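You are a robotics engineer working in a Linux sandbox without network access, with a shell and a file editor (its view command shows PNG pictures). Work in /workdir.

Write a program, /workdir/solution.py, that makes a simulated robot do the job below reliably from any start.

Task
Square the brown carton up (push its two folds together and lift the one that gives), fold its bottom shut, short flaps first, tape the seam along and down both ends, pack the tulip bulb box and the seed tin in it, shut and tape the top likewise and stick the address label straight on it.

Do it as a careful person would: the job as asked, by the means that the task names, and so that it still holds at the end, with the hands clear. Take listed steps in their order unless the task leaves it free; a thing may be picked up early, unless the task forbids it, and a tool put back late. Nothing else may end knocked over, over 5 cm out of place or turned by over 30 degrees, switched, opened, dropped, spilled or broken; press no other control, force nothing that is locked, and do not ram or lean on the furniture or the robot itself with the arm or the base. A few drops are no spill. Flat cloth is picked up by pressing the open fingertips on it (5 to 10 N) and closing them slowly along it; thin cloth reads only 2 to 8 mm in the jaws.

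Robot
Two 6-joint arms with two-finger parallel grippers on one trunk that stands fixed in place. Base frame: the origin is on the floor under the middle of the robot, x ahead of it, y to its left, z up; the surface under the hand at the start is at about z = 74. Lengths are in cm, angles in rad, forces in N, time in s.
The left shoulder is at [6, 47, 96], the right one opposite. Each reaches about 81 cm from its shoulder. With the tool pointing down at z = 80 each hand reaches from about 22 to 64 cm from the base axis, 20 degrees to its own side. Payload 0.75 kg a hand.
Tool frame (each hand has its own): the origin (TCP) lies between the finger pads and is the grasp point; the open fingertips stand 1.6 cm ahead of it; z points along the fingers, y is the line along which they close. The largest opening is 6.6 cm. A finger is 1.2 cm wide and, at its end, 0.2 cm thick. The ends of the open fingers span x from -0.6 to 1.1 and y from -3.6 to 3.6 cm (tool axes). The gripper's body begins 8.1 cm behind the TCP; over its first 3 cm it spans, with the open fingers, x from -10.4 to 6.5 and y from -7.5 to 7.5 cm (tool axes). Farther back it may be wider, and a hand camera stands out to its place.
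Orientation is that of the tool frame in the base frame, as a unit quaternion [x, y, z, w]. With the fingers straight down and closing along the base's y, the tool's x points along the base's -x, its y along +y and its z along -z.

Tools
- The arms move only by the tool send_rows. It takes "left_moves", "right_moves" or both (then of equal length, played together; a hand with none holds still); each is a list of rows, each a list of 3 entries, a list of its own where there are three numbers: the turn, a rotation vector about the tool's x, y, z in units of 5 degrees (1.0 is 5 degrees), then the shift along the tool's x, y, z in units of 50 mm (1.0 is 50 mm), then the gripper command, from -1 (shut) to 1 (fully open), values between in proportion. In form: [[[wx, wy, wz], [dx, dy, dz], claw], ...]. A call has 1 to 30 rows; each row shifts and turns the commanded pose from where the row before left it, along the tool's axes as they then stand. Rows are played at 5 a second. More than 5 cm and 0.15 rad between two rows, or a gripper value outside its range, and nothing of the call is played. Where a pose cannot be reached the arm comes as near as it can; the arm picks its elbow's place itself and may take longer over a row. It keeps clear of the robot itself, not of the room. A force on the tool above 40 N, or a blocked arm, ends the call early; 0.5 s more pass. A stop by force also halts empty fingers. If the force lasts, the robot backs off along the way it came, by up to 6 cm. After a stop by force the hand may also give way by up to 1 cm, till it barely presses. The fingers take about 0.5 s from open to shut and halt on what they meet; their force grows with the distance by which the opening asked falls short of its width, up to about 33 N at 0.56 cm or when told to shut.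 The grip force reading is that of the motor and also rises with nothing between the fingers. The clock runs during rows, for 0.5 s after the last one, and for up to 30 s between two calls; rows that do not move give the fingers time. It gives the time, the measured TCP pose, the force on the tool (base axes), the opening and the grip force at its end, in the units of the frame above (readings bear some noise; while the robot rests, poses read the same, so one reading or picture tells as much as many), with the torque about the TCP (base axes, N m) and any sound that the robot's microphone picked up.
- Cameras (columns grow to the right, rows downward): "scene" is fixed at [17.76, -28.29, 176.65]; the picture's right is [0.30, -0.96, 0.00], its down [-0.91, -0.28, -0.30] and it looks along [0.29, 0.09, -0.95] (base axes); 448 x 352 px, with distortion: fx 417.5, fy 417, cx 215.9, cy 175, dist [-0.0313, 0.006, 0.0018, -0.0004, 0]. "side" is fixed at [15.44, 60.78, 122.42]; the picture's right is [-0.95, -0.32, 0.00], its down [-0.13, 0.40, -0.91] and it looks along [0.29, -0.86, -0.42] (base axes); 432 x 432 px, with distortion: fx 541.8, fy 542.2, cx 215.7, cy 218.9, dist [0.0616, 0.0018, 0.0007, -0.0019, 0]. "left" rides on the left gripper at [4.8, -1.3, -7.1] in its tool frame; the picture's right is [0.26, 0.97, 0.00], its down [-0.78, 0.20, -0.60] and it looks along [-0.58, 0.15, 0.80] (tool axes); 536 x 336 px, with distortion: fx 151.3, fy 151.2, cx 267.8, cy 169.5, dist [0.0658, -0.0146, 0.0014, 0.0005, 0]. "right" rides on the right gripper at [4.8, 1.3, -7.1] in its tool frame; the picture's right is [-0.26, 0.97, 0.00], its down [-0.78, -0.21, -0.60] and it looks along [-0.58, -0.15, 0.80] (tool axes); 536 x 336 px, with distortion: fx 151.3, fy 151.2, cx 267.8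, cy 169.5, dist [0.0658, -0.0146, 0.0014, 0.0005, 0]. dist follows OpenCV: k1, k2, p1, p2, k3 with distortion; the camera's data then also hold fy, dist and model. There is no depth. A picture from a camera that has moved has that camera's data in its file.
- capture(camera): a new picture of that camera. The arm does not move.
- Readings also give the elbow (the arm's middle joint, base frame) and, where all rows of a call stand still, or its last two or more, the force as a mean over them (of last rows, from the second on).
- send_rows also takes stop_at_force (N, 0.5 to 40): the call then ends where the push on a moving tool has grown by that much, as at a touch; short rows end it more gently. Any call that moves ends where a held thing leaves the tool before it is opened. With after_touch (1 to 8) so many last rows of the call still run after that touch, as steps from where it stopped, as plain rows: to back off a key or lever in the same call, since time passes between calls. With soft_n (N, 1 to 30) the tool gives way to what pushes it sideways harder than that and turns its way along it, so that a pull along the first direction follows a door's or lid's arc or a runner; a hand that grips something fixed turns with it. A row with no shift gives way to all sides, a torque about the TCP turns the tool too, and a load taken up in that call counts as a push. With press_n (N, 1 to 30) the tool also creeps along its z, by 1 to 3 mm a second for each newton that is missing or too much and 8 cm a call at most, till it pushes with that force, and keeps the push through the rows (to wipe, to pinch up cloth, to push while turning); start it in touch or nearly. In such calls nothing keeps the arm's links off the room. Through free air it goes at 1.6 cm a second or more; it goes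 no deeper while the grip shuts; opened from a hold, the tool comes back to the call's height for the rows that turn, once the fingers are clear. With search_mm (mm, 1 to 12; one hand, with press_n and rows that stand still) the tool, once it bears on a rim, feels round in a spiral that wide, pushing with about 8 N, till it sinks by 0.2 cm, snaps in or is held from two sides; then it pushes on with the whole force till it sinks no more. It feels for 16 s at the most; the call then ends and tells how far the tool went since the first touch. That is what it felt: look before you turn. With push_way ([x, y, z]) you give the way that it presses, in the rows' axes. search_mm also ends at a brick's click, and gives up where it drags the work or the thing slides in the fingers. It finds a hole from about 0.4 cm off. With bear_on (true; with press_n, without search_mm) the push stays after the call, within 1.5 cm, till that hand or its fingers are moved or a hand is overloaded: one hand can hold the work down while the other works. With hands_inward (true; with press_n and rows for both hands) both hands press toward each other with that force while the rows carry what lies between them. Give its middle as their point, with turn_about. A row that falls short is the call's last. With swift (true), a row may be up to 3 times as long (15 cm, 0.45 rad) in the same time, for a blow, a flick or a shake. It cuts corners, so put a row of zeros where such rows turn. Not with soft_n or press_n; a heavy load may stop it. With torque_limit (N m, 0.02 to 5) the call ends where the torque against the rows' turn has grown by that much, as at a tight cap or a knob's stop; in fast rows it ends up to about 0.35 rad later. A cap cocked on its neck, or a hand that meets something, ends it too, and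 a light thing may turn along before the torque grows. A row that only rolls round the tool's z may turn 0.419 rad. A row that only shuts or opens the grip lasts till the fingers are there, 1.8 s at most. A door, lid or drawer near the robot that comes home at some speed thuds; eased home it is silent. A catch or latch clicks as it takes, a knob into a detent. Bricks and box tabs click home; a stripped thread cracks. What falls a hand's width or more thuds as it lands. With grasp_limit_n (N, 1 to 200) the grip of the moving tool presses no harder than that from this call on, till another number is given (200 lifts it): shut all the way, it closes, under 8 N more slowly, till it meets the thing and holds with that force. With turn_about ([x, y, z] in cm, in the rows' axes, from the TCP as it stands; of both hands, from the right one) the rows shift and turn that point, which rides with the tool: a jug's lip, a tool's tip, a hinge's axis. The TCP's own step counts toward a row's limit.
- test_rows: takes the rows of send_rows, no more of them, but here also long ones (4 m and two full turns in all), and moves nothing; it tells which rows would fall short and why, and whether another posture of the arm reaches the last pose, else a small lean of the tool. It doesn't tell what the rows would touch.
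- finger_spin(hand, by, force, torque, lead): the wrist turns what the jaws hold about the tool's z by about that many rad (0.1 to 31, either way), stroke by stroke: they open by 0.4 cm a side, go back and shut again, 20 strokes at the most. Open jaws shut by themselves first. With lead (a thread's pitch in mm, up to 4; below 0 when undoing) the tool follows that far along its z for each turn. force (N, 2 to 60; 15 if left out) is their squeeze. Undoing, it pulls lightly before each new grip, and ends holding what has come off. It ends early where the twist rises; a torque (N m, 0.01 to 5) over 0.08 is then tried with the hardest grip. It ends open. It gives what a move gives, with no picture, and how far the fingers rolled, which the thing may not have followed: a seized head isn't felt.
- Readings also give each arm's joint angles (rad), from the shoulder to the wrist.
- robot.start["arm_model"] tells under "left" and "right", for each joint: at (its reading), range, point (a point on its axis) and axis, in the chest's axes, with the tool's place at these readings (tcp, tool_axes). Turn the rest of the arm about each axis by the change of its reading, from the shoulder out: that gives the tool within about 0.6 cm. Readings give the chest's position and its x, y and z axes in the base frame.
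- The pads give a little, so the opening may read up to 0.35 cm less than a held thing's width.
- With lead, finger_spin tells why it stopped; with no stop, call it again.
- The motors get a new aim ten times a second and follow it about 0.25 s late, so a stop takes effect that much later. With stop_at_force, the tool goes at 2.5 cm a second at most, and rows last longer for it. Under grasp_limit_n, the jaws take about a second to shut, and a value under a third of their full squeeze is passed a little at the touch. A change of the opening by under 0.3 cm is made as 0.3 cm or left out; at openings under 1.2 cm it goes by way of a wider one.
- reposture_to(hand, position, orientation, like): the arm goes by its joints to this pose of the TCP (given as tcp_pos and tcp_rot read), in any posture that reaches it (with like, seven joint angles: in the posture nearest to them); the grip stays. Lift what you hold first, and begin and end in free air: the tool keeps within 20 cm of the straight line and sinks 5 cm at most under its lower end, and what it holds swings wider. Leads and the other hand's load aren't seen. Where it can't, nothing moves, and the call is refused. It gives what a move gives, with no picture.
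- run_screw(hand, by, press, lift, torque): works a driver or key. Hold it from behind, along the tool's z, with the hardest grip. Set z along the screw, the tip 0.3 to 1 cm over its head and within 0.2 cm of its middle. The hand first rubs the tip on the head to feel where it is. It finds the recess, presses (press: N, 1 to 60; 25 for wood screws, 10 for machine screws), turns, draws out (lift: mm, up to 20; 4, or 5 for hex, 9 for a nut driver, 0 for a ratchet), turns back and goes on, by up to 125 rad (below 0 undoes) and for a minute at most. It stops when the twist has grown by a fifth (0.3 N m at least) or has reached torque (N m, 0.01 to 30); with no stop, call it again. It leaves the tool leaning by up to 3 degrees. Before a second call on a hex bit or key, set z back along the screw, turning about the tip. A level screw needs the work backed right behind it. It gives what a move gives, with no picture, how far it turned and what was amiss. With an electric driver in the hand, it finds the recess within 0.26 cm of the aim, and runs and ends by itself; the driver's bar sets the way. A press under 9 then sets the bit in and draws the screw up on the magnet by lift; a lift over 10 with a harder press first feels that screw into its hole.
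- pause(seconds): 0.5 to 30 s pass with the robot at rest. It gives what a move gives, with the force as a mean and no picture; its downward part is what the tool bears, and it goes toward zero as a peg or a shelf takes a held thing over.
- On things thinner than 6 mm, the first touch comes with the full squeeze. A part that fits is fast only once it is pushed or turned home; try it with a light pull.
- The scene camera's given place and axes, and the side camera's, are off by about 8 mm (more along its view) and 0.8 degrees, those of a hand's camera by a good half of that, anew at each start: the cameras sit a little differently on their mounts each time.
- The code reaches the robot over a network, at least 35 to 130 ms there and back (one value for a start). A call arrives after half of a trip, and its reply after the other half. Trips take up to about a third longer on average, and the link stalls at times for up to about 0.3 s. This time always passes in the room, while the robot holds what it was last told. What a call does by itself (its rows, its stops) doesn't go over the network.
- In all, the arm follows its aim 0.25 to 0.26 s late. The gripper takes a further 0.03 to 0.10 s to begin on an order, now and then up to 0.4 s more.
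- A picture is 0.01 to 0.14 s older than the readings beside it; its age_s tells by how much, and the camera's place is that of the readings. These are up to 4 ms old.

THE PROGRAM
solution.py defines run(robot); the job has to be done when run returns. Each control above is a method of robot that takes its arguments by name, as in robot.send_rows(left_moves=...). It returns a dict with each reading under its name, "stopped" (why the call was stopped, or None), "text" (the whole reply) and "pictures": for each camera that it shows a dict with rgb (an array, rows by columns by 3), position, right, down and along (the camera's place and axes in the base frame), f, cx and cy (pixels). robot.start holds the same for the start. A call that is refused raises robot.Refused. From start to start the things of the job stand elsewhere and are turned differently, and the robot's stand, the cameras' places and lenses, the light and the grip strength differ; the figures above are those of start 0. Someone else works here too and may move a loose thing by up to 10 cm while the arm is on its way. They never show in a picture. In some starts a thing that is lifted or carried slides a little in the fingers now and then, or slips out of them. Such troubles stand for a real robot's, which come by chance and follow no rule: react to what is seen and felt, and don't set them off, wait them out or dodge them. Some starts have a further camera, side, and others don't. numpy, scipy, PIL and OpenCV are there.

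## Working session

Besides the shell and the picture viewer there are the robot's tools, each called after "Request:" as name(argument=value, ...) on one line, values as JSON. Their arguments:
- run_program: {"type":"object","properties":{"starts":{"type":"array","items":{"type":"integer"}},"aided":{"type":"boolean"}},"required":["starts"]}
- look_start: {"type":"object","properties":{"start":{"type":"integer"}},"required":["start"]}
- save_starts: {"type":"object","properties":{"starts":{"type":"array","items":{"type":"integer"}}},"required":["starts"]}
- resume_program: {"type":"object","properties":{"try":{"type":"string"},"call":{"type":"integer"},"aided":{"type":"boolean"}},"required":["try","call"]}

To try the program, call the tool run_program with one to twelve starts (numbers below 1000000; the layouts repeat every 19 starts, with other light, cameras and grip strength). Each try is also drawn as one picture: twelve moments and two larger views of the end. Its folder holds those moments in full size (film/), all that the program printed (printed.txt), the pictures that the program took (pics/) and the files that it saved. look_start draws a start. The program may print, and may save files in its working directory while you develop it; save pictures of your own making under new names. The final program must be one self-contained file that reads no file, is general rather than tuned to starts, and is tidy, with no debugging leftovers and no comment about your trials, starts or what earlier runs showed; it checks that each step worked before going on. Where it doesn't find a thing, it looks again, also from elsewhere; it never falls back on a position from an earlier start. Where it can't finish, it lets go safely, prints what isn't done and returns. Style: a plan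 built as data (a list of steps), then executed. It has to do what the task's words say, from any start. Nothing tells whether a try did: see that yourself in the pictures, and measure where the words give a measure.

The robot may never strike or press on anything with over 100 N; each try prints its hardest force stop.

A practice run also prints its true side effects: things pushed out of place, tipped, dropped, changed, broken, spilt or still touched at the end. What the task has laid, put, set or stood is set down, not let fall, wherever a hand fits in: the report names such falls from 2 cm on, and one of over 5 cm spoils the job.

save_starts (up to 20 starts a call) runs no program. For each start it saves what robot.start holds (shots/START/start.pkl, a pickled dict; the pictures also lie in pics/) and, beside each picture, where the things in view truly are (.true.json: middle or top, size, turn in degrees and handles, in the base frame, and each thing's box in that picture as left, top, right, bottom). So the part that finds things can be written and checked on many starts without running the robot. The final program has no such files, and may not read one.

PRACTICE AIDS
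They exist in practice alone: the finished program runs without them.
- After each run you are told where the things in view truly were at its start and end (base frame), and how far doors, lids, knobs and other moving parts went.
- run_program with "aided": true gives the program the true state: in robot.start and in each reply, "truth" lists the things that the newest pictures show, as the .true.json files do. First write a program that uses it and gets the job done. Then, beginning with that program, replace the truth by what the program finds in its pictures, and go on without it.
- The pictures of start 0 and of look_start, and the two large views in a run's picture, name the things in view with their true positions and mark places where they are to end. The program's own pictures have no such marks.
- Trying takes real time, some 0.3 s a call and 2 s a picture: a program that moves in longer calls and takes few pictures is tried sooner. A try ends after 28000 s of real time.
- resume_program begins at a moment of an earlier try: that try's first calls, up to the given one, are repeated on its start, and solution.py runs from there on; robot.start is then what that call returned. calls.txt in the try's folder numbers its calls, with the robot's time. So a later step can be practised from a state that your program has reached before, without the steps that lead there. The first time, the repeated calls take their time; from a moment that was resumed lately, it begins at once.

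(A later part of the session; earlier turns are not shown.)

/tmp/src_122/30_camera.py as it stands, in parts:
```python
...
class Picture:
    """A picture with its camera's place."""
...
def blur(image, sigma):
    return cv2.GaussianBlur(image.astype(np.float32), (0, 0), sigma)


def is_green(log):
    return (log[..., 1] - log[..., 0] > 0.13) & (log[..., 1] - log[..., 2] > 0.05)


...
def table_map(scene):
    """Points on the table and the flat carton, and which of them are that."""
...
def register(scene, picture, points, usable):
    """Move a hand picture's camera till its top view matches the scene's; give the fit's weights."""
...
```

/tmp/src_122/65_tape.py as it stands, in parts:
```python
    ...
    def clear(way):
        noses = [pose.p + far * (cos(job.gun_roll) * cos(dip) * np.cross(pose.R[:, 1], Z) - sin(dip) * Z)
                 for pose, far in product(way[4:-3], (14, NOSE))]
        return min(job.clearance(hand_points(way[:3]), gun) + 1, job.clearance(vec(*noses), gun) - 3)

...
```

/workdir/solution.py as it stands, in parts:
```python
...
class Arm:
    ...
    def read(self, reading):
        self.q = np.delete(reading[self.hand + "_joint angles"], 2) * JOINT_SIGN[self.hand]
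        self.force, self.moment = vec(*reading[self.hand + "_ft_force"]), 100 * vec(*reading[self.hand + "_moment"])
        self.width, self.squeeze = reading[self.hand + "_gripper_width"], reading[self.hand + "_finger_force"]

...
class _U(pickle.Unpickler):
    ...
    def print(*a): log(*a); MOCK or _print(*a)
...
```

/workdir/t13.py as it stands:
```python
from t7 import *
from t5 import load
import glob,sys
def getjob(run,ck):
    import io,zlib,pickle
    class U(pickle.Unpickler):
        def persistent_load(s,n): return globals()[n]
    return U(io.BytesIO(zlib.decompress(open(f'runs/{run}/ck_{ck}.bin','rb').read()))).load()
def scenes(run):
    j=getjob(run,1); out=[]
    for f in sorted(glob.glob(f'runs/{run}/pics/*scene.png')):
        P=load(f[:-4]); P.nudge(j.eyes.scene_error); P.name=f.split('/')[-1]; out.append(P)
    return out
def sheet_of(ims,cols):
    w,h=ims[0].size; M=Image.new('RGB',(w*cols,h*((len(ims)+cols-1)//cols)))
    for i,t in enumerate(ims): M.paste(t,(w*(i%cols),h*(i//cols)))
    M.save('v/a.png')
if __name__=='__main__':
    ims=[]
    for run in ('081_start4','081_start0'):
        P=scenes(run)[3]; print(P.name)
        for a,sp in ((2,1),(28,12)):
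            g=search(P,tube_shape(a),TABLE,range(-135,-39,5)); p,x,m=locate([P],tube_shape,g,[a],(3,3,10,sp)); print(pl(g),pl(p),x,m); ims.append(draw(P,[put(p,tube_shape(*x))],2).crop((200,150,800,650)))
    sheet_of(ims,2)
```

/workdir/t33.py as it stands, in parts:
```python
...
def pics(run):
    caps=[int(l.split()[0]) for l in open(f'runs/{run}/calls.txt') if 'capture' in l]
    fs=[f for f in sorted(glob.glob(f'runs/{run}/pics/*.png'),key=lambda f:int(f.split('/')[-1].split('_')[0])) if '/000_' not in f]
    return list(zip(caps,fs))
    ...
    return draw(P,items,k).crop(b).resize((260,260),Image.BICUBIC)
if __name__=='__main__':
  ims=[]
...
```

```bash
cd /workdir && cat src/85_steps.py
```

```text
# ---------------------------------------------------------------- the steps and their checks

def calibrate(job):
    job.rig.park()
    views = job.eyes.survey("left") + job.eyes.survey("right")
    expect(len(views) > 5, "the hand cameras did not make out the table")
    misfit = job.eyes.calibrate(views)
    job.trace("misfit", misfit)
    for hand in HANDS:
        expect(sum(view[0] == hand and m < 60 for view, m in zip(views, misfit)) > 3, f"the {hand} views disagree")


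def take_stock(job):
    job.find_label()
    job.find_table()
    job.find_gun()
    job.find_lying_carton()
    for item in (TULIPS, TIN):
        job.find_item(item)
    job.places = {"gun": job.gun, "flat": lying_place(job),
                  "bottom": standing_place(job, ON_FLAPS, standing_needs(ON_FLAPS), 67.5, 12),
                  "packing": standing_place(job, ON_BOTTOM, standing_needs(ON_BOTTOM)[:1], 59, 24),
                  "top": standing_place(job, ON_BOTTOM, standing_needs(ON_BOTTOM), 66.5, 12)}
    job.trace("places")


def clear_way(job, item):
    room = working_room(job)
    if item_strain(job, item, job.find_item(item), room) > 0.1:
        move_item(job, item, waiting_place(job, item, room))
        expect(item_strain(job, item, job.find_item(item), room) < 1, f"the {item.name} is still in the way")


def place_carton(job):
    def off():
        return max(norm(job.flat.at(s) - goal.at(s)) for s in (0, FLAT))

    def good():
        return off() < 1.5 or off() < 4 and lying_strain(job, job.flat) < lying_strain(job, goal) + 1 + 2 * job.attempt

    goal = job.places["flat"]
    job.find_lying_carton()
    if not good():
        slide_carton(job, goal)
        job.find_lying_carton()
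        expect(good(), "the flat carton did not come along")


def open_carton(job):
    job.find_lying_carton()
    if job.angle < 12:
        place_carton(job)
        crack_carton(job, 24 + 3 * min(job.attempt, 3), (0.32, 0.38, 0.26, 0.45)[job.attempt % 4])
        job.find_lying_carton()
    expect(job.angle >= 12, "the fold did not give")


def square_carton(job):
    job.find_lying_carton()
    overbend_carton(job, best_shift(job, job.flat, lying_needs()[-1], pinch_needs(85))[1])
    job.find_lying_carton()
    expect(72 < job.angle < 105, "the carton is not square")


def raise_carton(job):
    job.find_lying_carton()
    goal, top = job.places["bottom"], top_wall(job.flat, job.angle)

    def dislike(way):
        leeway = job.rig.right.posture(to_near_flap(top, *way) + standing_up(top, goal, *way))[0]
        return needs[way].strain(job, job.flat) + way[0] / 10 + abs(way[1]) / 50 + shortfall(20 * (leeway - 0.1))

    needs = pinch_needs(job.angle)
    way = sorted(needs, key=dislike)[job.attempt]
    job.trace("pinch", way, dislike(way))
    stand_carton(job, goal, *way)
    job.find_box(job.box, OPEN)


def bring_carton(job, stage, within=2):
    """Shift the carton till it stands at its place for a stage, or nearly."""
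    goal = job.places[stage]
    for attempt in range(5):
        job.find_box(job.box, job.flaps)
        (along, aside, _), turned = job.box.local(goal.p), abs(goal.yaw - job.box.yaw)
        if max(np.hypot(along, aside), turned / 3, abs(job.shear) / 2 * (job.flaps == OPEN)) < within + max(attempt - 2, 0):
            return
        expect(attempt < 4, "the carton did not come along")
        cramped = job.clearance(hand_points(squeezing((job.box, 0, 2))["left"]), job.box) < -0.3
        if job.flaps != SHUT and (stage == "bottom" or cramped):
            tow_carton(job, goal)
        elif job.flaps != SHUT and max(abs(along), turned / 3) < min(abs(aside), 3):
            tow_carton(job, job.box.moved(t=aside))
        else:
            shift_carton(job, goal)


def fold_short_flaps(job, stage):
    job.flaps = OPEN
    bring_carton(job, stage, 3)
    yaw = job.box.yaw
    crease_short_flaps(job)
    job.rig.park()
    job.find_box(job.box, CREASED)
    expect(abs(job.box.yaw - yaw) < 20, "the carton gave way")


def fold_first_long_flap(job, stage):
    bring_carton(job, stage, 3.5)
    if job.flaps == AJAR:
        catch_far_flap(job)
    else:
        pin_short_flaps(job)
        job.trace("box")
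        fold_far_flap(job)
    job.trace("box")


def fold_second_long_flap(job):
    holding, job.holding, job.flaps = job.holding, None, AJAR
    if holding != across_seam:
        fold_near_flap(job, 0 if holding else 6)
        job.trace("box")
        hand_over_flaps(job)
        job.rig.park("right")
    job.find_box(job.box, SHUT, lookouts=())
    job.holding = across_seam


def fetch_gun(job):
    job.find_box(job.box, SHUT, lookouts=())
    job.find_gun()
    take_gun(job)


def tape_seam(job):
    rig, strip = job.rig, Strip(job)
    strip.start()
    strip.run_along()
    strip.finish()
    rig.move(left=[shifted(rig.left.target, by) for by in (3 * Z, job.box.way(-10, 8, 14))], push={"left": 0 * Z})
    job.holding = None
    rig.park("left")


def put_gun_back(job):
    def at_home():
        job.find_gun()
        return job.gun_roll == 0 and norm(job.gun.at(9) - home.at(9)) < 4 and abs(wrap(job.gun.yaw - home.yaw)) < 25

    home = job.places["gun"]
    if not job.held and not at_home():
        job.rig.left.grip = 1
        job.rig.fly(left=shifted(across_seam(job.box), 3 * Z))
        take_gun(job)
        job.rig.park("left")
    if job.held:
        return_gun(job)
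    expect(at_home(), "the tape gun is out of place")
    job.find_box(job.box, SHUT)


def turn_carton(job):
    bring_carton(job, "bottom", 3.5 - 2.5 * job.attempt)
    turn_over(job)
    job.find_box(job.box, OPEN)


def pack_item(job, item):
    def contents():
        return job.cover("card", job.box.moved(z=-3), LONG - 0.5, WIDE - 0.5)[1]

    def inside():
        job.find_box(job.box, OPEN)
        return (contents() > job.filled + item.length * item.width / 2.2
                or box_block(job.box).distance(job.find_item(item).p, level=True) < 0)

    if not inside():
        room = job.box.world(sheet(both_ways(LONG), both_ways(WIDE), -5))
        if item_strain(job, item, job.items[item], room) > 3:
            move_item(job, item, waiting_place(job, item, room))
            job.find_item(item)
        pack(job, item)
        expect(inside(), f"the {item.name} is not in the carton")
    job.filled = contents()


def clear_feeder(job):
    job.find_label()
    job.places["labelling"] = labelling_place(job)
    job.trace("az", job.box.local(job.places["labelling"].p), job.places["labelling"].yaw - job.box.yaw)
    bring_carton(job, "labelling", 1.8)


def fetch_label(job):
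    job.find_label()
    grips = label_grips(job)
    grip = min(grips, key=lambda grip: label_strain(job, job.box, *grip))
    job.trace("az", grip[:2], label_strain(job, job.box, *grip), grip[3], job.rig.left.posture(to_label(job.label, *grip[:2]) + to_carton(job.box, grip[0]))[0])
    take_label(job, *grip[:2])
    ahead = Place(tip_of(job.rig.left.pose), job.box.yaw).moved(4, 0, -2)
    expect(job.cover("metal", ahead, 3, 4)[0] > 8, "the label is not in the fingers")


def label_carton(job):
    stick_label(job)
    job.find_box(job.box, SHUT)
    label, _ = job.find("label", lambda picture: locate([picture], label_shape, job.box.moved(t=LABEL_SIDE)), 0.5)
    expect(abs(label.yaw - job.box.yaw) < 10, "the label is not straight")


Step = namedtuple("Step", "what action details tries back", defaults=((), 1, 0))  # back: steps to repeat before a new try

PLAN = [
    Step("calibrate the arms", calibrate, tries=2),
    Step("find the things", take_stock, tries=2),
    Step("stand the tulip bulb box out of the way", clear_way, (TULIPS,), 4),
    Step("stand the seed tin out of the way", clear_way, (TIN,), 4),
    Step("slide the flat carton to where there is room", place_carton, tries=4),
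    Step("push the folds together and lift one", open_carton, tries=8),
    Step("square the carton up", square_carton, tries=3),
    Step("stand the carton bottom up", raise_carton, tries=3),
    Step("fold the bottom's short flaps", fold_short_flaps, ("bottom",), 2),
    Step("fold the bottom's far long flap", fold_first_long_flap, ("bottom",), 4),
    Step("fold the bottom's near long flap", fold_second_long_flap, tries=3, back=1),
    Step("take the tape gun", fetch_gun, tries=6),
    Step("tape the bottom", tape_seam, tries=3, back=2),
    Step("put the tape gun back", put_gun_back, tries=6),
    Step("turn the carton over", turn_carton, tries=2),
    Step("pack the tulip bulb box", pack_item, (TULIPS,), 5),
    Step("pack the seed tin", pack_item, (TIN,), 5),
    Step("slide the carton to where both arms reach it", bring_carton, ("top",), 2),
    Step("fold the top's short flaps", fold_short_flaps, ("top",), 2),
    Step("fold the top's far long flap", fold_first_long_flap, ("top",), 4),
    Step("fold the top's near long flap", fold_second_long_flap, tries=3, back=1),
    Step("take the tape gun again", fetch_gun, tries=6),
    Step("tape the top", tape_seam, tries=3, back=2),
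    Step("put the tape gun back again", put_gun_back, tries=6),
    Step("make room at the label feeder", clear_feeder, tries=2),
    Step("peel the label off the feeder", fetch_label, tries=3),
    Step("stick the label on", label_carton),
]


def back_off(rig, arm):
    """Take the load off the fingers, whether they squeeze or spread, and draw them back."""
    if arm.grip < grip_for(arm.width - 0.15):
        rig.jaws(**{arm.hand: 1})
    elif grip_for(arm.width) < arm.grip < 1:
        rig.jaws(**{arm.hand: grip_for(arm.width / 2)})
    back = shifted(arm.target, 2 * Z - 5 * arm.target.R[:, 2])
    if not arm.parked and arm.leeway(arm.goal, [arm.target, back]) > 0:
        rig.move(**{arm.hand: back}, step=1.5)


def let_go(job, hands):
    """Stop pushing, lay the gun down and take the hands clear; tell whether that worked."""
    rig = job.rig
    for _ in range(3):
        try:
            if job.held and rig.right.width > 1.5:
                return_gun(job)
            job.held = None
            rig.right.bear()
            rig.play({hand: [rig.arms[hand].q] * 3 for hand in hands}, push=dict.fromkeys(hands, 0 * Z))
            for hand in hands:
                back_off(rig, rig.arms[hand])
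            rig.park(*hands)
            return True
        except (Trouble, rig.robot.Refused) as trouble:
            print(f"Trouble with letting go: {trouble}")
    return False


def carry_out(job, plan, done=0):
    """Work through the plan; give the number of steps done."""
    failures = [0] * len(plan)
    while done < len(plan):
        step, job.attempt = plan[done], failures[done]
        job.trace("step", done)
        try:
            step.action(job, *step.details)
            done += 1
        except (Trouble, ValueError, job.rig.robot.Refused) as trouble:
            print(f"Trouble with '{step.what}': {trouble}")
            failures[done] += 1
            if not let_go(job, HANDS[bool(job.holding):]) or failures[done] == step.tries:
                let_go(job, HANDS)
                break
            done -= step.back
    return done


def run(robot):
    done = carry_out(Job(robot), PLAN)
    if done < len(PLAN):
        print("Not done:", "; ".join(step.what for step in PLAN[done:]))
    else:
        print("The carton is packed, taped and labelled.")
```

```bash
cd /workdir && cat src/45_job.py && sed -n 100,254p src/30_camera.py
```

```text
# ---------------------------------------------------------------- finding the things

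LOOKOUT = {"left": tip(vec(24, 14, 108), aim(-25, 78)), "right": tip(vec(26, -38, 108), aim(0, 78))}
ALL_ROUND = range(-180, 180, 10)
# Angles of an end's flaps: near, far, left and right.
OPEN, CREASED, STRAINED, AJAR, SHUT = (0, 0, 0, 0), (0, 0, 53, 53), (0, 12, 80, 80), (5, 50, 85, 85), (90, 90, 90, 90)
GUN_RESTS = (0, 0), (175, 0), (90, -7), (-90, 48), (-90, 27), (-90, -20), (0, 20), (180, 20)  # its roll and dip
HELD = 34, 0, 0.2, 0.5, 0, 0  # how the gun mostly hangs in the pinch


def held_pose(angle, along, across, up, roll, yaw):
    """The gun in the tool's frame, swung by angle from the fingers' line."""
    R = turn(Y, angle - 90) @ rot(rad(vec(roll, 0, yaw)))
    return Pose(R @ vec(along, across, up), R)


class Job:
    """The robot and what is known of the things on its table."""

    def __init__(self, robot):
        self.rig = Rig(robot)
        self.eyes = Eyes(self.rig)
        self.attempt = 0  # of the step at hand
        self.table = self.leaflet = self.label = self.gun = None
        self.flat, self.angle = None, 0  # the lying carton's left fold, and how far it is raised
        self.box, self.flaps = None, OPEN  # the middle of the standing carton's upper creases, and the flaps there
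        self.shear = 0  # how far it is out of square
        self.gun_roll = self.gun_dip = 0  # the roll is 90 where the gun has fallen on edge, 180 on its other side
        self.held, self.slant = None, 0  # the gun in the right hand, and its angle to the fingers
        self.holding = None  # how the left hand holds the flaps down
        self.items, self.filled = {}, 0  # where the items are, and how much of the carton's floor they cover
        self.places = {}  # where the carton is to be for each stage, and where the gun belongs
        self.label_skew = 0  # of the fingers that hold the label

    def look_out(self, hand):
        """A picture from a hand that is raised over the table."""
        self.rig.arms[hand].grip = 1
        self.rig.fly(**{hand: LOOKOUT[hand]})
        self.rig.stay(hand, rows=2)
        picture = self.eyes.look(hand)
        self.rig.park(hand)
        return picture

    def find(self, name, seek, needed, lookouts=HANDS):
        for hand in (None, *lookouts):
            picture = self.look_out(hand) if hand else self.eyes.look()
            place, extras, match = seek(picture)
            self.report(name, place, extras, match, picture)
            if match >= needed:
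                return place, extras
        raise Trouble(f"the {name} is not to be seen")

    def fixtures(self, with_gun=True):
        return [STAND, MOUNT, *self.leaflet, *feeder_blocks(self.label), *(gun_blocks(self.gun) if with_gun else ())]

    def clearance(self, points, aim_at=None):
        """The gap between points and all things but the one that is aimed at."""
        blocks = self.fixtures(aim_at is not self.gun)
        blocks += [item_block(item, place) for item, place in self.items.items() if item is not aim_at]
        blocks += [box_block(self.box, FLAP * (self.flaps != SHUT))] if self.box not in (None, aim_at) else []
        return min(block.distance(points).min() for block in blocks)

    def find_table(self):
        """The table's outline, and the leaflet that leans at its back."""
        picture, grid = self.eyes.look(), floor_grid()
        wood = morph(morph(is_green(picture.sample(picture.log, grid)), cv2.MORPH_CLOSE, 3), cv2.MORPH_OPEN, 7)
        if wood.sum() * CELL**2 < 1500:
            raise Trouble("the table is not to be seen")
        self.table = ConvexHull(grid[wood, :2]).equations
        pale = (picture.sample(picture.shades["pale"], grid) > 0) & (self.inland(grid) > 0)
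        for block in feeder_blocks(self.label):
            pale &= block.distance(grid, level=True) > 5
        sheet, self.leaflet = largest(morph(pale, cv2.MORPH_CLOSE, 3)), []
        if sheet.sum() * CELL**2 > 130:
            middle, (s, t), yaw = cv2.minAreaRect(grid[sheet, :2].astype(np.float32))
            self.leaflet = [Block(Place(vec(*middle, TABLE) + 0.5 * z * X, yaw), both_ways(s / 2), both_ways(t / 2), (0, z + 4))
                            for z in (0, 4, 8, 12)]

    def inland(self, points):
        """How far within the table's outline points lie."""
        return -(points[..., :2] @ self.table[:, :2].T + self.table[:, 2]).max(-1)

    def at_box(self, points):
        return box_block(self.box).distance(points, level=True) < 2 if self.box else False

    def find_label(self):
        self.label, _ = self.find("label", lambda picture: locate(
            [picture], label_shape, search(picture, feeder_shape(), LABEL_LEVEL, ALL_ROUND, self.at_box)), 0.55)

    def find_gun(self):
        """One view is enough for a gun that lies where it belongs; it takes two to tell how a fallen one rests."""
        def shape(*rest):
            return gun_shape(gun_rest(*rest))

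        def guesses(view, rest):
            first = search(view, shape(*rest)[:2], TABLE, ALL_ROUND, self.at_box)
            return first, search(view, shape(*rest)[:2], TABLE, ALL_ROUND, self.at_box, first.p)

        def fitted(views, rests, give):
            return best_fit(locate(views, shape, guess, rest, (3, 3, 10, give, give))
                            for view, rest in product(views, rests) for guess in guesses(view, rest))

        def seek(picture):
            pictures.append(picture)
            place, rest, match = fitted([picture], GUN_RESTS[:1], 0.01)
            if not home or match > 0.55 and norm(place.p - home.p) < 4:
                return place, rest, match
            return fitted(pictures, GUN_RESTS, 4) if len(pictures) > 1 else (place, rest, 0)

        pictures, home = [], self.places and self.places["gun"].moved(z=TABLE - GUN_LEVEL)
        place, (roll, dip) = self.find("tape gun", seek, 0.4, ["right"])
        self.gun, self.gun_roll, self.gun_dip = place.moved(*gun_rest(roll, dip).p), 90 * round(abs(roll) / 90), dip

    def seek_item(self, picture, item):
        near = [(block, 7) for block in self.leaflet] + [(block, 1) for block in feeder_blocks(self.label)]
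        near += [(item_block(TULIPS, self.items[TULIPS]), 1)] if item == TIN else []

        def barred(points):
            return np.any([self.inland(points) < -1, *[block.distance(points, level=True) < by for block, by in near]], 0)

        guesses = [search(picture, item_shape(item), TABLE, range(0, 180, 10) if item.oblong else [0], barred)]
        guesses += [self.items[item]] if item in self.items else []
        return best_fit(locate([picture], lambda: item_shape(item), guess) for guess in guesses)

    def find_item(self, item):
        self.items[item], _ = self.find(item.name, lambda picture: self.seek_item(picture, item), 0.6)
        return self.items[item]

    def confirm_item(self, item):
        """Make sure, from the left hand just over it, that an item is still where it was seen."""
        picture, place = self.eyes.look("left"), self.items[item]
        seen, _, match = locate([picture], lambda: item_shape(item), place)
        self.report(item.name, seen, (), match, picture)
        if match < 0.65 or norm(seen.p - place.p) > 0.9 or item.oblong and abs(seen.yaw - place.yaw) > 8:
            raise Trouble(f"the {item.name} has been moved")

    def cover(self, shade, place, *halves):
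        """How much of a level rectangle shows a shade, and how much does not."""
        picture, points = self.eyes.look(), place.world(cuboid(*[np.arange(-half, half, CELL) for half in halves], 0))
        shown = picture.sample(picture.shades[shade], points[None]) > 0.5
        self.trace("floor", shown.sum() * CELL**2, (~shown).sum() * CELL**2)
        return shown.sum() * CELL**2, (~shown).sum() * CELL**2

    def find_lying_carton(self):
        """From above, raised walls can look like a shifted carton; so they are also seen from the left."""
        angles, aside = ((2,), []) if self.angle < 8 else ((2, 15, 23, 33, 48, 68, 87, 105), [self.look_out("left")])

        def merit(found):
            place, (angle,), match = found
            return match - (min(0.03 * norm(place.p - self.flat.p) + 0.003 * abs(angle - self.angle), 0.15) if self.flat else 0)

        def seek(picture):
            return max((locate([picture, *aside], tube_shape, search(picture, tube_shape(angle), TABLE, range(-135, -39, 5)),
                               [angle], (3, 3, 10, min(angle / 2, 6))) for angle in angles), key=merit)

        self.flat, (self.angle,) = self.find("lying carton", seek, 0.6)

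    def seek_box(self, picture, near, flaps):
        """Fit the standing carton near a place; failing that, where the most card shows, turned ever further."""
        level, shut = near.p[2], flaps == SHUT
        loose = level == ON_FLAPS and not shut
        bends = [0.1] * 4 if shut else (20 if flaps == AJAR else 1.5, 5 + flaps[1], 3, 3)
        grid = floor_grid((TABLE + level + FLAP * (not shut)) / 2)
        card = (picture.sample(picture.shades["card"], grid) > 0) & (self.inland(grid) > -8)
        outline = largest(morph(ndimage.binary_fill_holes(card), cv2.MORPH_OPEN, 8))
        middle = (*grid[outline, :2].mean(0), level) if outline.any() else near.p

        def fitted(guess, shear=0):
            return locate([picture], lambda *x: box_shape(level, *x), guess, (shear, *flaps, 0, 0), (2, 2, 8, 1 + 7 * loose, *bends, 0.12, 0.12))

        fits = [fitted(near)] + [fitted(Place(middle, near.yaw + by)) for by in (0, -25, 25)]
        if best_fit(fits)[-1] < 0.7:
            fits += [fitted(Place(middle, near.yaw + by), 15 * loose) for by in range(-80, 81, 20)]
        return best_fit(fits)

    def find_box(self, near, flaps, lookouts=HANDS):
        self.box, (self.shear, *_) = self.find(
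            "standing carton", lambda picture: self.seek_box(picture, near, flaps), 0.5 if flaps == SHUT else 0.6, lookouts)
        self.flaps = flaps

    def find_gun_in_hand(self):
        """See how far the gun has swung in the pinch, from above and from between the left fingers."""
        tool, pictures = self.rig.right.pose, [self.eyes.look(), self.eyes.look("left")]
        shape = gun_shape() + [("card", cuboid((21, 24.3), (-2.2, -2), (-2.4, 2.4)))]

        def model(x):
            held = held_pose(*x)
            return [(shade, (corners @ held.R.T + held.p) @ tool.R.T + tool.p) for shade, corners in shape]

        x, match = best_fit(fit(pictures, model, vec(angle, *HELD[1:]), (8, 0.5, 0.2, 0.3, 1.5, 1.5)) for angle in range(20, 70, 8))
        self.report("held", None, x, match, pictures[0])
        if match < 0.08:
            raise Trouble("the tape gun is not to be seen in the hand")
        self.hold_gun(held_pose(*x))

    def hold_gun(self, held):
        self.held = held
        self.slant = deg(np.arctan2(held.R[0, 0], held.R[2, 0]))
        self.rig.right.bear(GUN_WEIGHT, *[held.p + held.R @ point for point in (GUN_CENTRE, ROLLER)])


def is_green(log):
    return (log[..., 1] - log[..., 0] > 0.13) & (log[..., 1] - log[..., 2] > 0.05)


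def is_brown(log):
    warmth = log[..., 0] - log[..., 1]
    return (warmth > 0.08) & (warmth < 0.45) & (log[..., 1] - log[..., 2] > 0.2)


def table_map(scene):
    """Points on the table and the flat carton, and which of them are that."""
    points = floor_grid()
    log = scene.sample(scene.log, points)
    card = morph(largest(morph(is_brown(log), cv2.MORPH_OPEN, 4)), cv2.MORPH_CLOSE, 8)
    wood = largest(morph(is_green(log), cv2.MORPH_CLOSE, 2))
    points[..., 2] += blur(morph(card, cv2.MORPH_DILATE, 1), 2)
    return points, morph(morph(wood | card, cv2.MORPH_CLOSE, 3), cv2.MORPH_ERODE, 4)


def drift(points, camera):
    """How what is seen at points of a level plane drifts as the camera shifts and turns."""
    ray = points - camera
    move = np.concatenate([np.broadcast_to(np.eye(3), (len(ray), 3, 3)), np.cross(np.eye(3), ray[:, None])], 1)
    return move[..., :2] - ray[:, None, :2] * move[..., 2:] / ray[:, None, 2:]


def mismatch(scene, picture, flat, points, usable, scale):
    """Normal equations, in both cameras' poses, of the difference between their top views."""
    ray = points - picture.p
    near = norm(ray, axis=-1)
    seen = (usable & (picture.sample(flat, points) > 0.9) & (-ray[..., 2] > 0.33 * near)).astype(np.float32)
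    if seen.sum() * CELL**2 < 300:
        return None
    crop = ndimage.find_objects(seen.astype(int))[0]
    points, seen, shrink = points[crop], seen[crop], max(1, int(scale / CELL / 1.2))

    def small(image):
        size = (image.shape[1] // shrink, image.shape[0] // shrink)
        return cv2.resize(image.astype(np.float32), size, interpolation=cv2.INTER_AREA)

    weight, cells = small(seen), small(points)
    cell, inside = abs(cells[0, 0, 0] - cells[1, 0, 0]), weight > 0.9

    def features(source):
        log = small(source.sample(source.log, points) * seen[..., None])
        hue, light, wide = (blur(layer, k * scale / cell) / np.maximum(blur(weight, k * scale / cell), 1e-3) for
                            layer, k in ((log[..., 0] - log[..., 1], 1), (log.mean(-1), 1), (log.mean(-1), 3)))
        return np.stack([hue, light - wide], -1)

    ours, theirs = features(picture), features(scene)
    slope = -np.stack(np.gradient((ours + theirs) / 2, axis=(0, 1)), -1)[inside] / cell
    ours, theirs, cells = ours[inside], theirs[inside], cells[inside].astype(float)
    error = ours - theirs * np.clip((ours.std(0) + 0.01) / (theirs.std(0) + 0.01), 0.7, 1.4)
    error -= np.median(error, 0)
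    J = np.einsum("nfk,npk->nfp", slope, np.concatenate([drift(cells, picture.p), -drift(cells, scene.p)], 1))
    noise = np.maximum(1.5 * np.median(np.abs(error), 0), 0.008) + 0.25 * scale * norm(slope, axis=-1)
    trust = np.minimum(1, 30 / small(near[crop])[inside])[:, None] * cell / max(scale, 0.5)
    weighted = (J * (trust**2 / 30 / (noise**2 + 0.25 * error**2))[..., None]).reshape(-1, 12)
    return weighted.T @ J.reshape(-1, 12), weighted.T @ error.ravel(), np.corrcoef(ours[:, 0], theirs[:, 0])[0, 1]


def register(scene, picture, points, usable):
    """Move a hand picture's camera till its top view matches the scene's; give the fit's weights."""
    soft = blur(picture.log, 0.7)
    flat = morph(morph(is_green(soft) | is_brown(soft), cv2.MORPH_CLOSE, 2), cv2.MORPH_ERODE, 1).astype(np.float32)
    given, prior = Pose(picture.p, picture.R), np.diag(vec(1.5, 1.5, 1.5, 0.1, 0.1, 0.1) ** -2)
    for scale in (2.5, 1.2, 0.6, 0.3):
        for gain in (1.5, 1.5, 1.5, 1, 1):
            found = mismatch(scene, picture, flat, points, usable, scale)
            if found is None:
                return None
            H, slope, likeness = found
            moved = np.r_[picture.p - given.p, rotvec(picture.R @ given.R.T)]
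            picture.nudge(gain * np.linalg.solve(H[:6, :6] + prior, slope[:6] - prior @ moved))
    return H if likeness > 0.8 else None


class Eyes:
    """Takes pictures and knows where the cameras truly are."""

    def __init__(self, rig):
        self.rig = rig
        self.scene_error = np.zeros(6)
        self.mounts, self.latest = {}, {}
        for hand, arm in rig.arms.items():
            picture, tool = Picture(rig.robot.start["pictures"][hand]), forward(hand, arm.q)
            self.mounts[hand] = Pose(tool.R.T @ (picture.p - tool.p), tool.R.T @ picture.R)

    def capture(self, camera):
        return Picture(self.rig.robot.capture(camera=camera)["pictures"][camera])

    def joints(self, hand, picture):
        """The joint readings that go with a hand picture."""
        R = picture.R @ self.mounts[hand].R.T
        return inverse(hand, Pose(picture.p - R @ self.mounts[hand].p, R), self.rig.arms[hand].q)

    def camera(self, arm, q):
        tool, mount = arm.true(q), self.mounts[arm.hand]
        R = tool.R @ mount.R
        return Pose(tool.p + tool.R @ mount.p + R @ arm.mount[:3], R @ rot(arm.mount[3:]))

    def look(self, camera="scene"):
        """A picture with its camera's true place; the same one till an arm has moved."""
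        moves, picture = self.latest.get(camera, (None, None))
        if moves == self.rig.moves:
            return picture
        picture = self.capture(camera)
        self.latest[camera] = self.rig.moves, picture
        if camera == "scene":
            picture.nudge(self.scene_error)
            picture.covered = not all(arm.parked for arm in self.rig.arms.values())
        else:
            picture.p, picture.R = self.camera(self.rig.arms[camera], self.joints(camera, picture))
        return picture

    def survey(self, hand):
        """Find the hand camera's place, as the scene camera has it, in many postures."""
        scene, shots = self.capture("scene"), []
        for q in SURVEY[hand]:
            self.rig.swing(**{hand: vec(*q)})
            self.rig.stay(hand, rows=2)
            picture = self.capture(hand)
            shots.append((picture, self.joints(hand, picture)))
        self.rig.swing(**{hand: PARK[hand]})
        points, usable = table_map(scene)
        fits = [(picture, q, register(scene, picture, points, usable)) for picture, q in shots]
        return [(hand, q, Pose(picture.p, picture.R), H) for picture, q, H in fits if H is not None]

    def calibrate(self, views):
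        """Fit the joints' offsets and the cameras' errors to surveyed views; give each view's misfit."""
        spread = np.r_[0.5, 0.5, 0.8, rad([0.5] * 3), np.tile(
            np.r_[rad([1.2, 0.4, 0.4, 3, 2, 2]), [0.15] * 3, 0.35, 0.35, 0.6, rad([0.35] * 3)], 2)]
        slack = np.diag(vec(0.1, 0.1, 0.1, 0.002, 0.002, 0.002) ** 2)
        terms = [(np.linalg.solve(H[:6, :6], H[:6, 6:]),
                  np.linalg.cholesky(np.linalg.inv(np.linalg.inv(H[:6, :6]) + slack)).T) for *_, H in views]

        def errors(x):
            self.scene_error, *parts = np.split(x * spread, [6, 12, 15, 21, 27, 30])
            for i, arm in enumerate(self.rig.arms.values()):
                arm.offset, arm.base, arm.mount = parts[3 * i:3 * i + 3]
            found = []
            for (hand, q, seen, _), (coupling, weight) in zip(views, terms):
                model = self.camera(self.rig.arms[hand], q)
                error = np.r_[model.p - seen.p, rotvec(model.R @ seen.R.T)]
                found.append(weight @ (error + coupling @ self.scene_error))
            return np.array(found)

        x, trust = np.zeros(len(spread)), np.ones((len(views), 1))
        for _ in range(4):
            x = least_squares(lambda v: np.r_[(trust * errors(v)).ravel(), v], x, method="lm", xtol=1e-3).x
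            misfit = (errors(x) ** 2).sum(1)
            trust = (1 + misfit[:, None] / 20) ** -0.5
        return misfit
```

```bash
cd /workdir && cat > final.py <<'EOF'
# final.py : build the final solution.py (no harness, no trace lines)
import glob,re,ast
s=''.join(open(f).read() for f in sorted(glob.glob('src/[0-8]*.py')))
s=''.join(l for l in s.splitlines(True) if not re.match(r'\s*(job|self|self\.job)\.(trace|report)\(',l))
ast.parse(s); assert 'trace' not in s and 'report' not in s
open('solution.py','w').write(s); print(len(s.splitlines()),'lines',len(s),'chars; longest',max(map(len,s.splitlines())))
EOF
python3 final.py; python3 -m pyflakes solution.py 2>&1 | head; ls runs | tail -14; ls runs/126_start127 runs/126_start127/pics | head -70; cat runs/126_start127/log.txt | cut -c1-200; sed -n 1,99p src/30_camera.py
```

```text
2533 lines 118108 chars; longest 156
python3.13: No module named pyflakes
123_start106
124_start106
125_start116
126_start101
126_start102
126_start104
126_start105
126_start110
126_start115
126_start127
126_start131
126_start135
126_start99
mock
runs/126_start127:
calls.txt
data.npy
film
film.png
log.txt
pics
printed.txt
solution.py

runs/126_start127/pics:
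000_left.json
000_left.png
000_right.json
000_right.png
000_scene.json
000_scene.png
000_side.json
000_side.png
006_scene.json
006_scene.png
009_left.json
009_left.png
013_left.json
013_left.png
016_left.json
016_left.png
020_left.json
020_left.png
023_left.json
023_left.png
027_left.json
027_left.png
030_left.json
030_left.png
034_left.json
034_left.png
037_scene.json
037_scene.png
040_right.json
040_right.png
044_right.json
044_right.png
048_right.json
048_right.png
051_right.json
051_right.png
055_right.json
055_right.png
058_right.json
058_right.png
062_right.json
062_right.png
065_right.json
065_right.png
074_scene.json
074_scene.png
077_left.json
077_left.png
081_left.json
081_left.png
084_left.json
084_left.png
088_left.json
088_left.png
091_left.json
091_left.png
095_left.json
095_left.png
098_left.json
## 0 calibrate the arms
   misfit [1. 3. 2. 2. 0. 0. 5. 1. 0.]
Trouble with 'calibrate the arms': the right views disagree
## 0 calibrate the arms
   misfit [1. 3. 2. 1. 1. 1. 8. 0.]
Trouble with 'calibrate the arms': the right views disagree
GAVE UP at 0


# ---------------------------------------------------------------- pictures and calibration

CELL = 0.25  # cell size of top views
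SURVEY = {  # joint angles that show each hand camera the table in many ways
    "left": [(-1.0, 0.35, 1.6, 0.6, 0.7, -1.85), (-0.78, 0.35, 1.4, -0.1, 1.2, -0.85),
             (-1.0, 0.7, 1.05, -0.8, 0.6, -0.7), (-0.9, 0.25, 1.6, -0.05, 1.0, 0.2),
             (-0.45, 0.05, 1.95, -0.85, 1.05, 0.9), (-1.1, 0.45, 1.25, 0.05, 1.3, 1.4),
             (-0.76, 0.3, 1.5, -0.1, 1.15, 2.1), (-0.8, 0.4, 1.35, -0.75, 0.7, 2.6)],
    "right": [(0.15, -0.24, 2.17, 0.0, 1.17, -1.9), (0.8, -0.05, 1.95, -0.1, 1.05, -1.2),
              (0.5, 0.05, 2.05, 0.85, 0.9, -0.1), (0.65, -0.05, 2.1, -0.45, 0.9, 0.5),
              (-0.05, -0.2, 2.3, 1.25, 1.4, 0.85), (-0.3, -0.2, 2.25, 1.05, 1.0, 1.4),
              (0.9, 0.5, 1.1, -0.2, 1.4, 1.65), (0.7, 0.1, 1.6, 0.0, 1.35, 2.3)]}


class Picture:
    """A picture with its camera's place."""

    covered = True  # whether the grey arms may hide something in it

    def __init__(self, data):
        self.rgb = np.asarray(data["rgb"])
        self.log = np.log(self.rgb.astype(np.float32) + 12)
        self.p = vec(*data["position"])
        self.R = frame(vec(*data["along"]), vec(*data["right"]))
        self.K = np.array([[data["f"], 0, data["cx"]], [0, data.get("fy", data["f"]), data["cy"]], [0, 0, 1]])
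        self.dist = vec(*data.get("dist", [0] * 5))

    @cached_property
    def tints(self):
        """Red over green, green over blue and brightness, with the table as the measure of the light."""
        green = is_green(self.log)
        log = self.log - (np.median(self.log[green], 0) if green.mean() > 0.01 else vec(4.55, 4.82, 4.57))
        return log[..., 0] - log[..., 1] - 0.27, log[..., 1] - log[..., 2] + 0.25, log.mean(-1)

    @cached_property
    def shades(self):
        """For each kind of surface, how much each pixel looks like it, from -1 to 1."""
        warm, yellow, light = self.tints

        def shade(*terms):
            return np.clip(np.min(terms, 0), -1, 1).astype(np.float32)

        colourless = shade((warm + 0.13) / 0.1, (0.16 - warm) / 0.08, (0.21 - yellow) / 0.1)
        return {"card": shade((warm + 0.02) / 0.15, (yellow - 0.18) / 0.12),
                "lit card": shade((warm + 0.02) / 0.15, (light - 0.05) / 0.3),
                "red": shade((warm - 0.35) / 0.2, (0.36 - yellow) / 0.2),
                "grey": shade((warm + 0.16) / 0.06, (0.12 - warm) / 0.06, (0.13 - yellow) / 0.06, (0.05 - light) / 0.15),
                "metal": shade(colourless, (light + 0.12) / 0.2),
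                "pale": shade(colourless, (light - 0.05) / 0.25),
                "paper": shade(colourless, (light - 0.3) / 0.3)}

    def nudge(self, by):
        self.p, self.R = self.p + by[:3], rot(by[3:]) @ self.R

    def pixel(self, points):
        local = (np.asarray(points) - self.p) @ self.R
        x, y = np.moveaxis(local[..., :2] / np.maximum(local[..., 2:], 1e-3), -1, 0)
        k1, k2, p1, p2, k3 = self.dist
        r = np.minimum(x * x + y * y, 4.5)
        gain = 1 + r * (k1 + r * (k2 + r * k3))
        bent = [x * gain + 2 * p1 * x * y + p2 * (r + 2 * x * x), y * gain + p1 * (r + 2 * y * y) + 2 * p2 * x * y]
        return np.stack(bent, -1) * np.diag(self.K)[:2] + self.K[:2, 2]

    def ray(self, pixels):
        pixels = np.asarray(pixels, float)
        flat = cv2.undistortPoints(pixels.reshape(-1, 1, 2), self.K, self.dist).reshape(pixels.shape)
        return np.concatenate([flat, np.ones_like(flat[..., :1])], -1) @ self.R.T

    def ground(self, pixels, z):
        """Where the rays through these pixels meet height z."""
        ray = self.ray(pixels)
        return self.p + ray * (z - self.p[2]) / ray[..., 2:]

    def sample(self, image, points):
        """The image's values at a two-dimensional array of points."""
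        where = np.clip(self.pixel(points), -9, 2000).astype(np.float32)
        return cv2.remap(image, where[..., 0], where[..., 1], cv2.INTER_LINEAR)


def floor_grid(z=TABLE, cell=CELL):
    x, y = np.meshgrid(np.arange(85, 10, -cell), np.arange(50, -85, -cell), indexing="ij")
    return np.stack([x, y, np.full_like(x, z)], -1)


def morph(mask, operation, radius):
    size = 2 * int(radius) + 1
    disk = cv2.getStructuringElement(cv2.MORPH_ELLIPSE, (size, size))
    return cv2.morphologyEx(mask.astype(np.uint8), operation, disk) > 0


def largest(mask):
    labels, count = ndimage.label(mask)
    return labels == 1 + np.argmax(np.bincount(labels.ravel())[1:]) if count else mask


def blur(image, sigma):
    return cv2.GaussianBlur(image.astype(np.float32), (0, 0), sigma)
```

```bash
cd /workdir && cat t33.py | head -40; cat > t70.py <<'EOF'
import sys,glob,json,numpy as np,cv2
from PIL import Image
src=''.join(open(f).read() for f in sorted(glob.glob('src/[0-8]*.py')))
src=src.replace("return H if likeness > 0.8 else None","LIKE.append(likeness); return H if likeness > 0.8 else None")
LIKE=[]
exec(src)
def load(f):
    d=json.load(open(f[:-4]+'.json')); d['rgb']=np.array(Image.open(f).convert('RGB')); return Picture(d)
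if __name__=='__main__':
  for run in sys.argv[1:]:
    fs=sorted(glob.glob(f'runs/{run}/pics/*.png')); fs=[f for f in fs if not f.split('/')[-1].startswith('000')][:18]
    out=[];ims=[]
    for f in fs:
        p=load(f); ims.append(cv2.resize(p.rgb,(320,220)))
        if 'scene' in f: scene=p; pts,us=table_map(scene); continue
        LIKE.clear(); p0=p.p.copy(); H=register(scene,p,pts,us); out.append(f"{LIKE[-1]:.2f}" if LIKE else '-')
    print(run,*out)
    ims+= [ims[0]*0]*2
    Image.fromarray(np.vstack([np.hstack(ims[i:i+4]) for i in range(0,20,4)])).save('v/a.png')
EOF
python3 t70.py 126_start127
```

```text
from t13 import *
import re
def pics(run):
    caps=[int(l.split()[0]) for l in open(f'runs/{run}/calls.txt') if 'capture' in l]
    fs=[f for f in sorted(glob.glob(f'runs/{run}/pics/*.png'),key=lambda f:int(f.split('/')[-1].split('_')[0])) if '/000_' not in f]
    return list(zip(caps,fs))
def call_of(run,step): return int(re.search(rf'== {step} call (\d+)',open(f'runs/{run}/log.txt').read()).group(1))
_E={}
def scene_at(run,n):
    """first scene picture at or after call n"""
    if run not in _E: _E[run]=getjob(run,1).eyes.scene_error
    f=[f for c,f in pics(run) if c>=n and 'scene' in f][0]; P=load(f[:-4]); P.nudge(_E[run]); P.covered=False; return P
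def crop(P,p,items=(),k=2,half=22):
    c=P.pixel(p); r=norm(P.pixel(p+half*X)-c); b=[int(v*k) for v in (c[0]-r,c[1]-r,c[0]+r,c[1]+r)]
    return draw(P,items,k).crop(b).resize((260,260),Image.BICUBIC)
if __name__=='__main__':
  ims=[]
  for st in (15,16,17):
    for run in ('105_start41','105_start44','105_start46','105_start20'):
        j=getjob(run,st); P=scene_at(run,call_of(run,st))
        ims.append(crop(P,j.box.p,half=17))
        g=j.box.world(cuboid(np.arange(-LONG,LONG,0.5),np.arange(-WIDE,WIDE,0.5),-3))[None]
        print(run,st,[(s,float((P.sample(P.shades[s],g)>0).sum()/4)) for s in ('metal','pale')])
  sheet_of(ims,4)
126_start127 0.77 0.93 0.94 0.99 0.95 0.93 0.89 0.91 0.55 0.64 0.30 0.32 0.92 0.85 0.58 0.18
```

View /workdir/v/a.png

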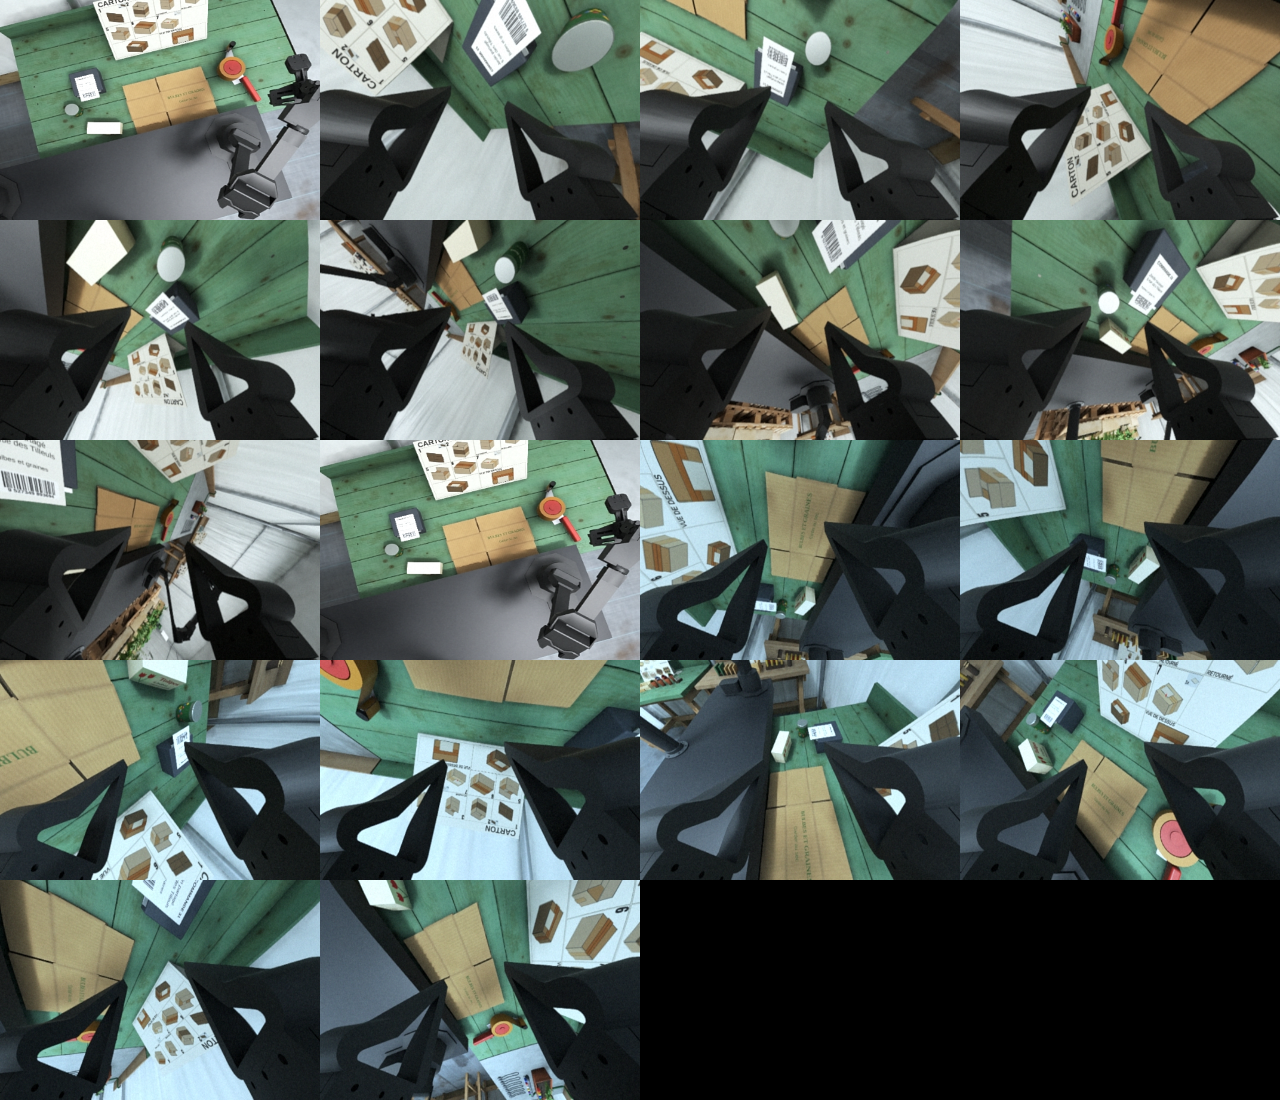

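```bash
cd /workdir && cat > t71.py <<'EOF'
from t70 import *
seen={}
for d in glob.glob('runs/*_start*')+glob.glob('shots/*'):
    n=int(d.replace('/','start').split('start')[-1])
    if glob.glob(d+'/pics/000_scene.png'): seen[n]=d
rows=[]
for n,d in sorted(seen.items()):
    for c in ('scene','left','right'):
        p=load(f'{d}/pics/000_{c}.png'); L=blur(p.log,0.7)
        g=(2*L[...,1]-L[...,0]-L[...,2]>0.35)&(L[...,1]-L[...,0]>0.05)
        if g.mean()<0.01: print('few',n,c); continue
        m=np.median(L[g],0); rows.append((n,c,m[1]-m[0],m[1]-m[2],m.mean(),g.mean(),(is_green(L)&g).sum()/g.sum(),(is_green(L)&~g).sum()/g.sum()))
print(len(seen))
for c in ('scene','left','right'):
    A=np.array([r[2:] for r in rows if r[1]==c]); print(c); print(np.percentile(A,[0,3,50,97,100],axis=0).round(2))
print([ (r[1],*np.round(r[2:],2)) for r in rows if r[0]==127])
EOF
python3 t71.py | sed 's/np.float32//g;s/np.float64//g'
```

```text
120
scene
[[0.19 0.2  4.18 0.17 0.96 0.  ]
 [0.23 0.22 4.49 0.22 0.98 0.01]
 [0.27 0.26 4.65 0.3  0.99 0.02]
 [0.31 0.3  4.86 0.38 1.   0.05]
 [0.33 0.31 4.91 0.4  1.   0.05]]
left
[[0.19 0.18 4.4  0.07 0.95 0.  ]
 [0.22 0.22 4.47 0.08 0.98 0.  ]
 [0.27 0.26 4.69 0.21 0.99 0.02]
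 [0.31 0.31 4.94 0.29 1.   0.04]
 [0.35 0.32 5.1  0.3  1.   0.06]]
right
[[0.21 0.15 4.4  0.19 0.97 0.  ]
 [0.22 0.22 4.47 0.2  0.98 0.  ]
 [0.27 0.26 4.71 0.25 0.99 0.02]
 [0.32 0.3  4.92 0.33 0.99 0.04]
 [0.44 0.32 5.12 0.36 1.   0.05]]
[('scene', (0.3), (0.23), (4.83), (0.26), (1.0), (0.04)), ('left', (0.31), (0.25), (4.74), (0.29), (0.99), (0.02)), ('right', (0.44), (0.15), (4.78), (0.24), (0.98), (0.01))]
```

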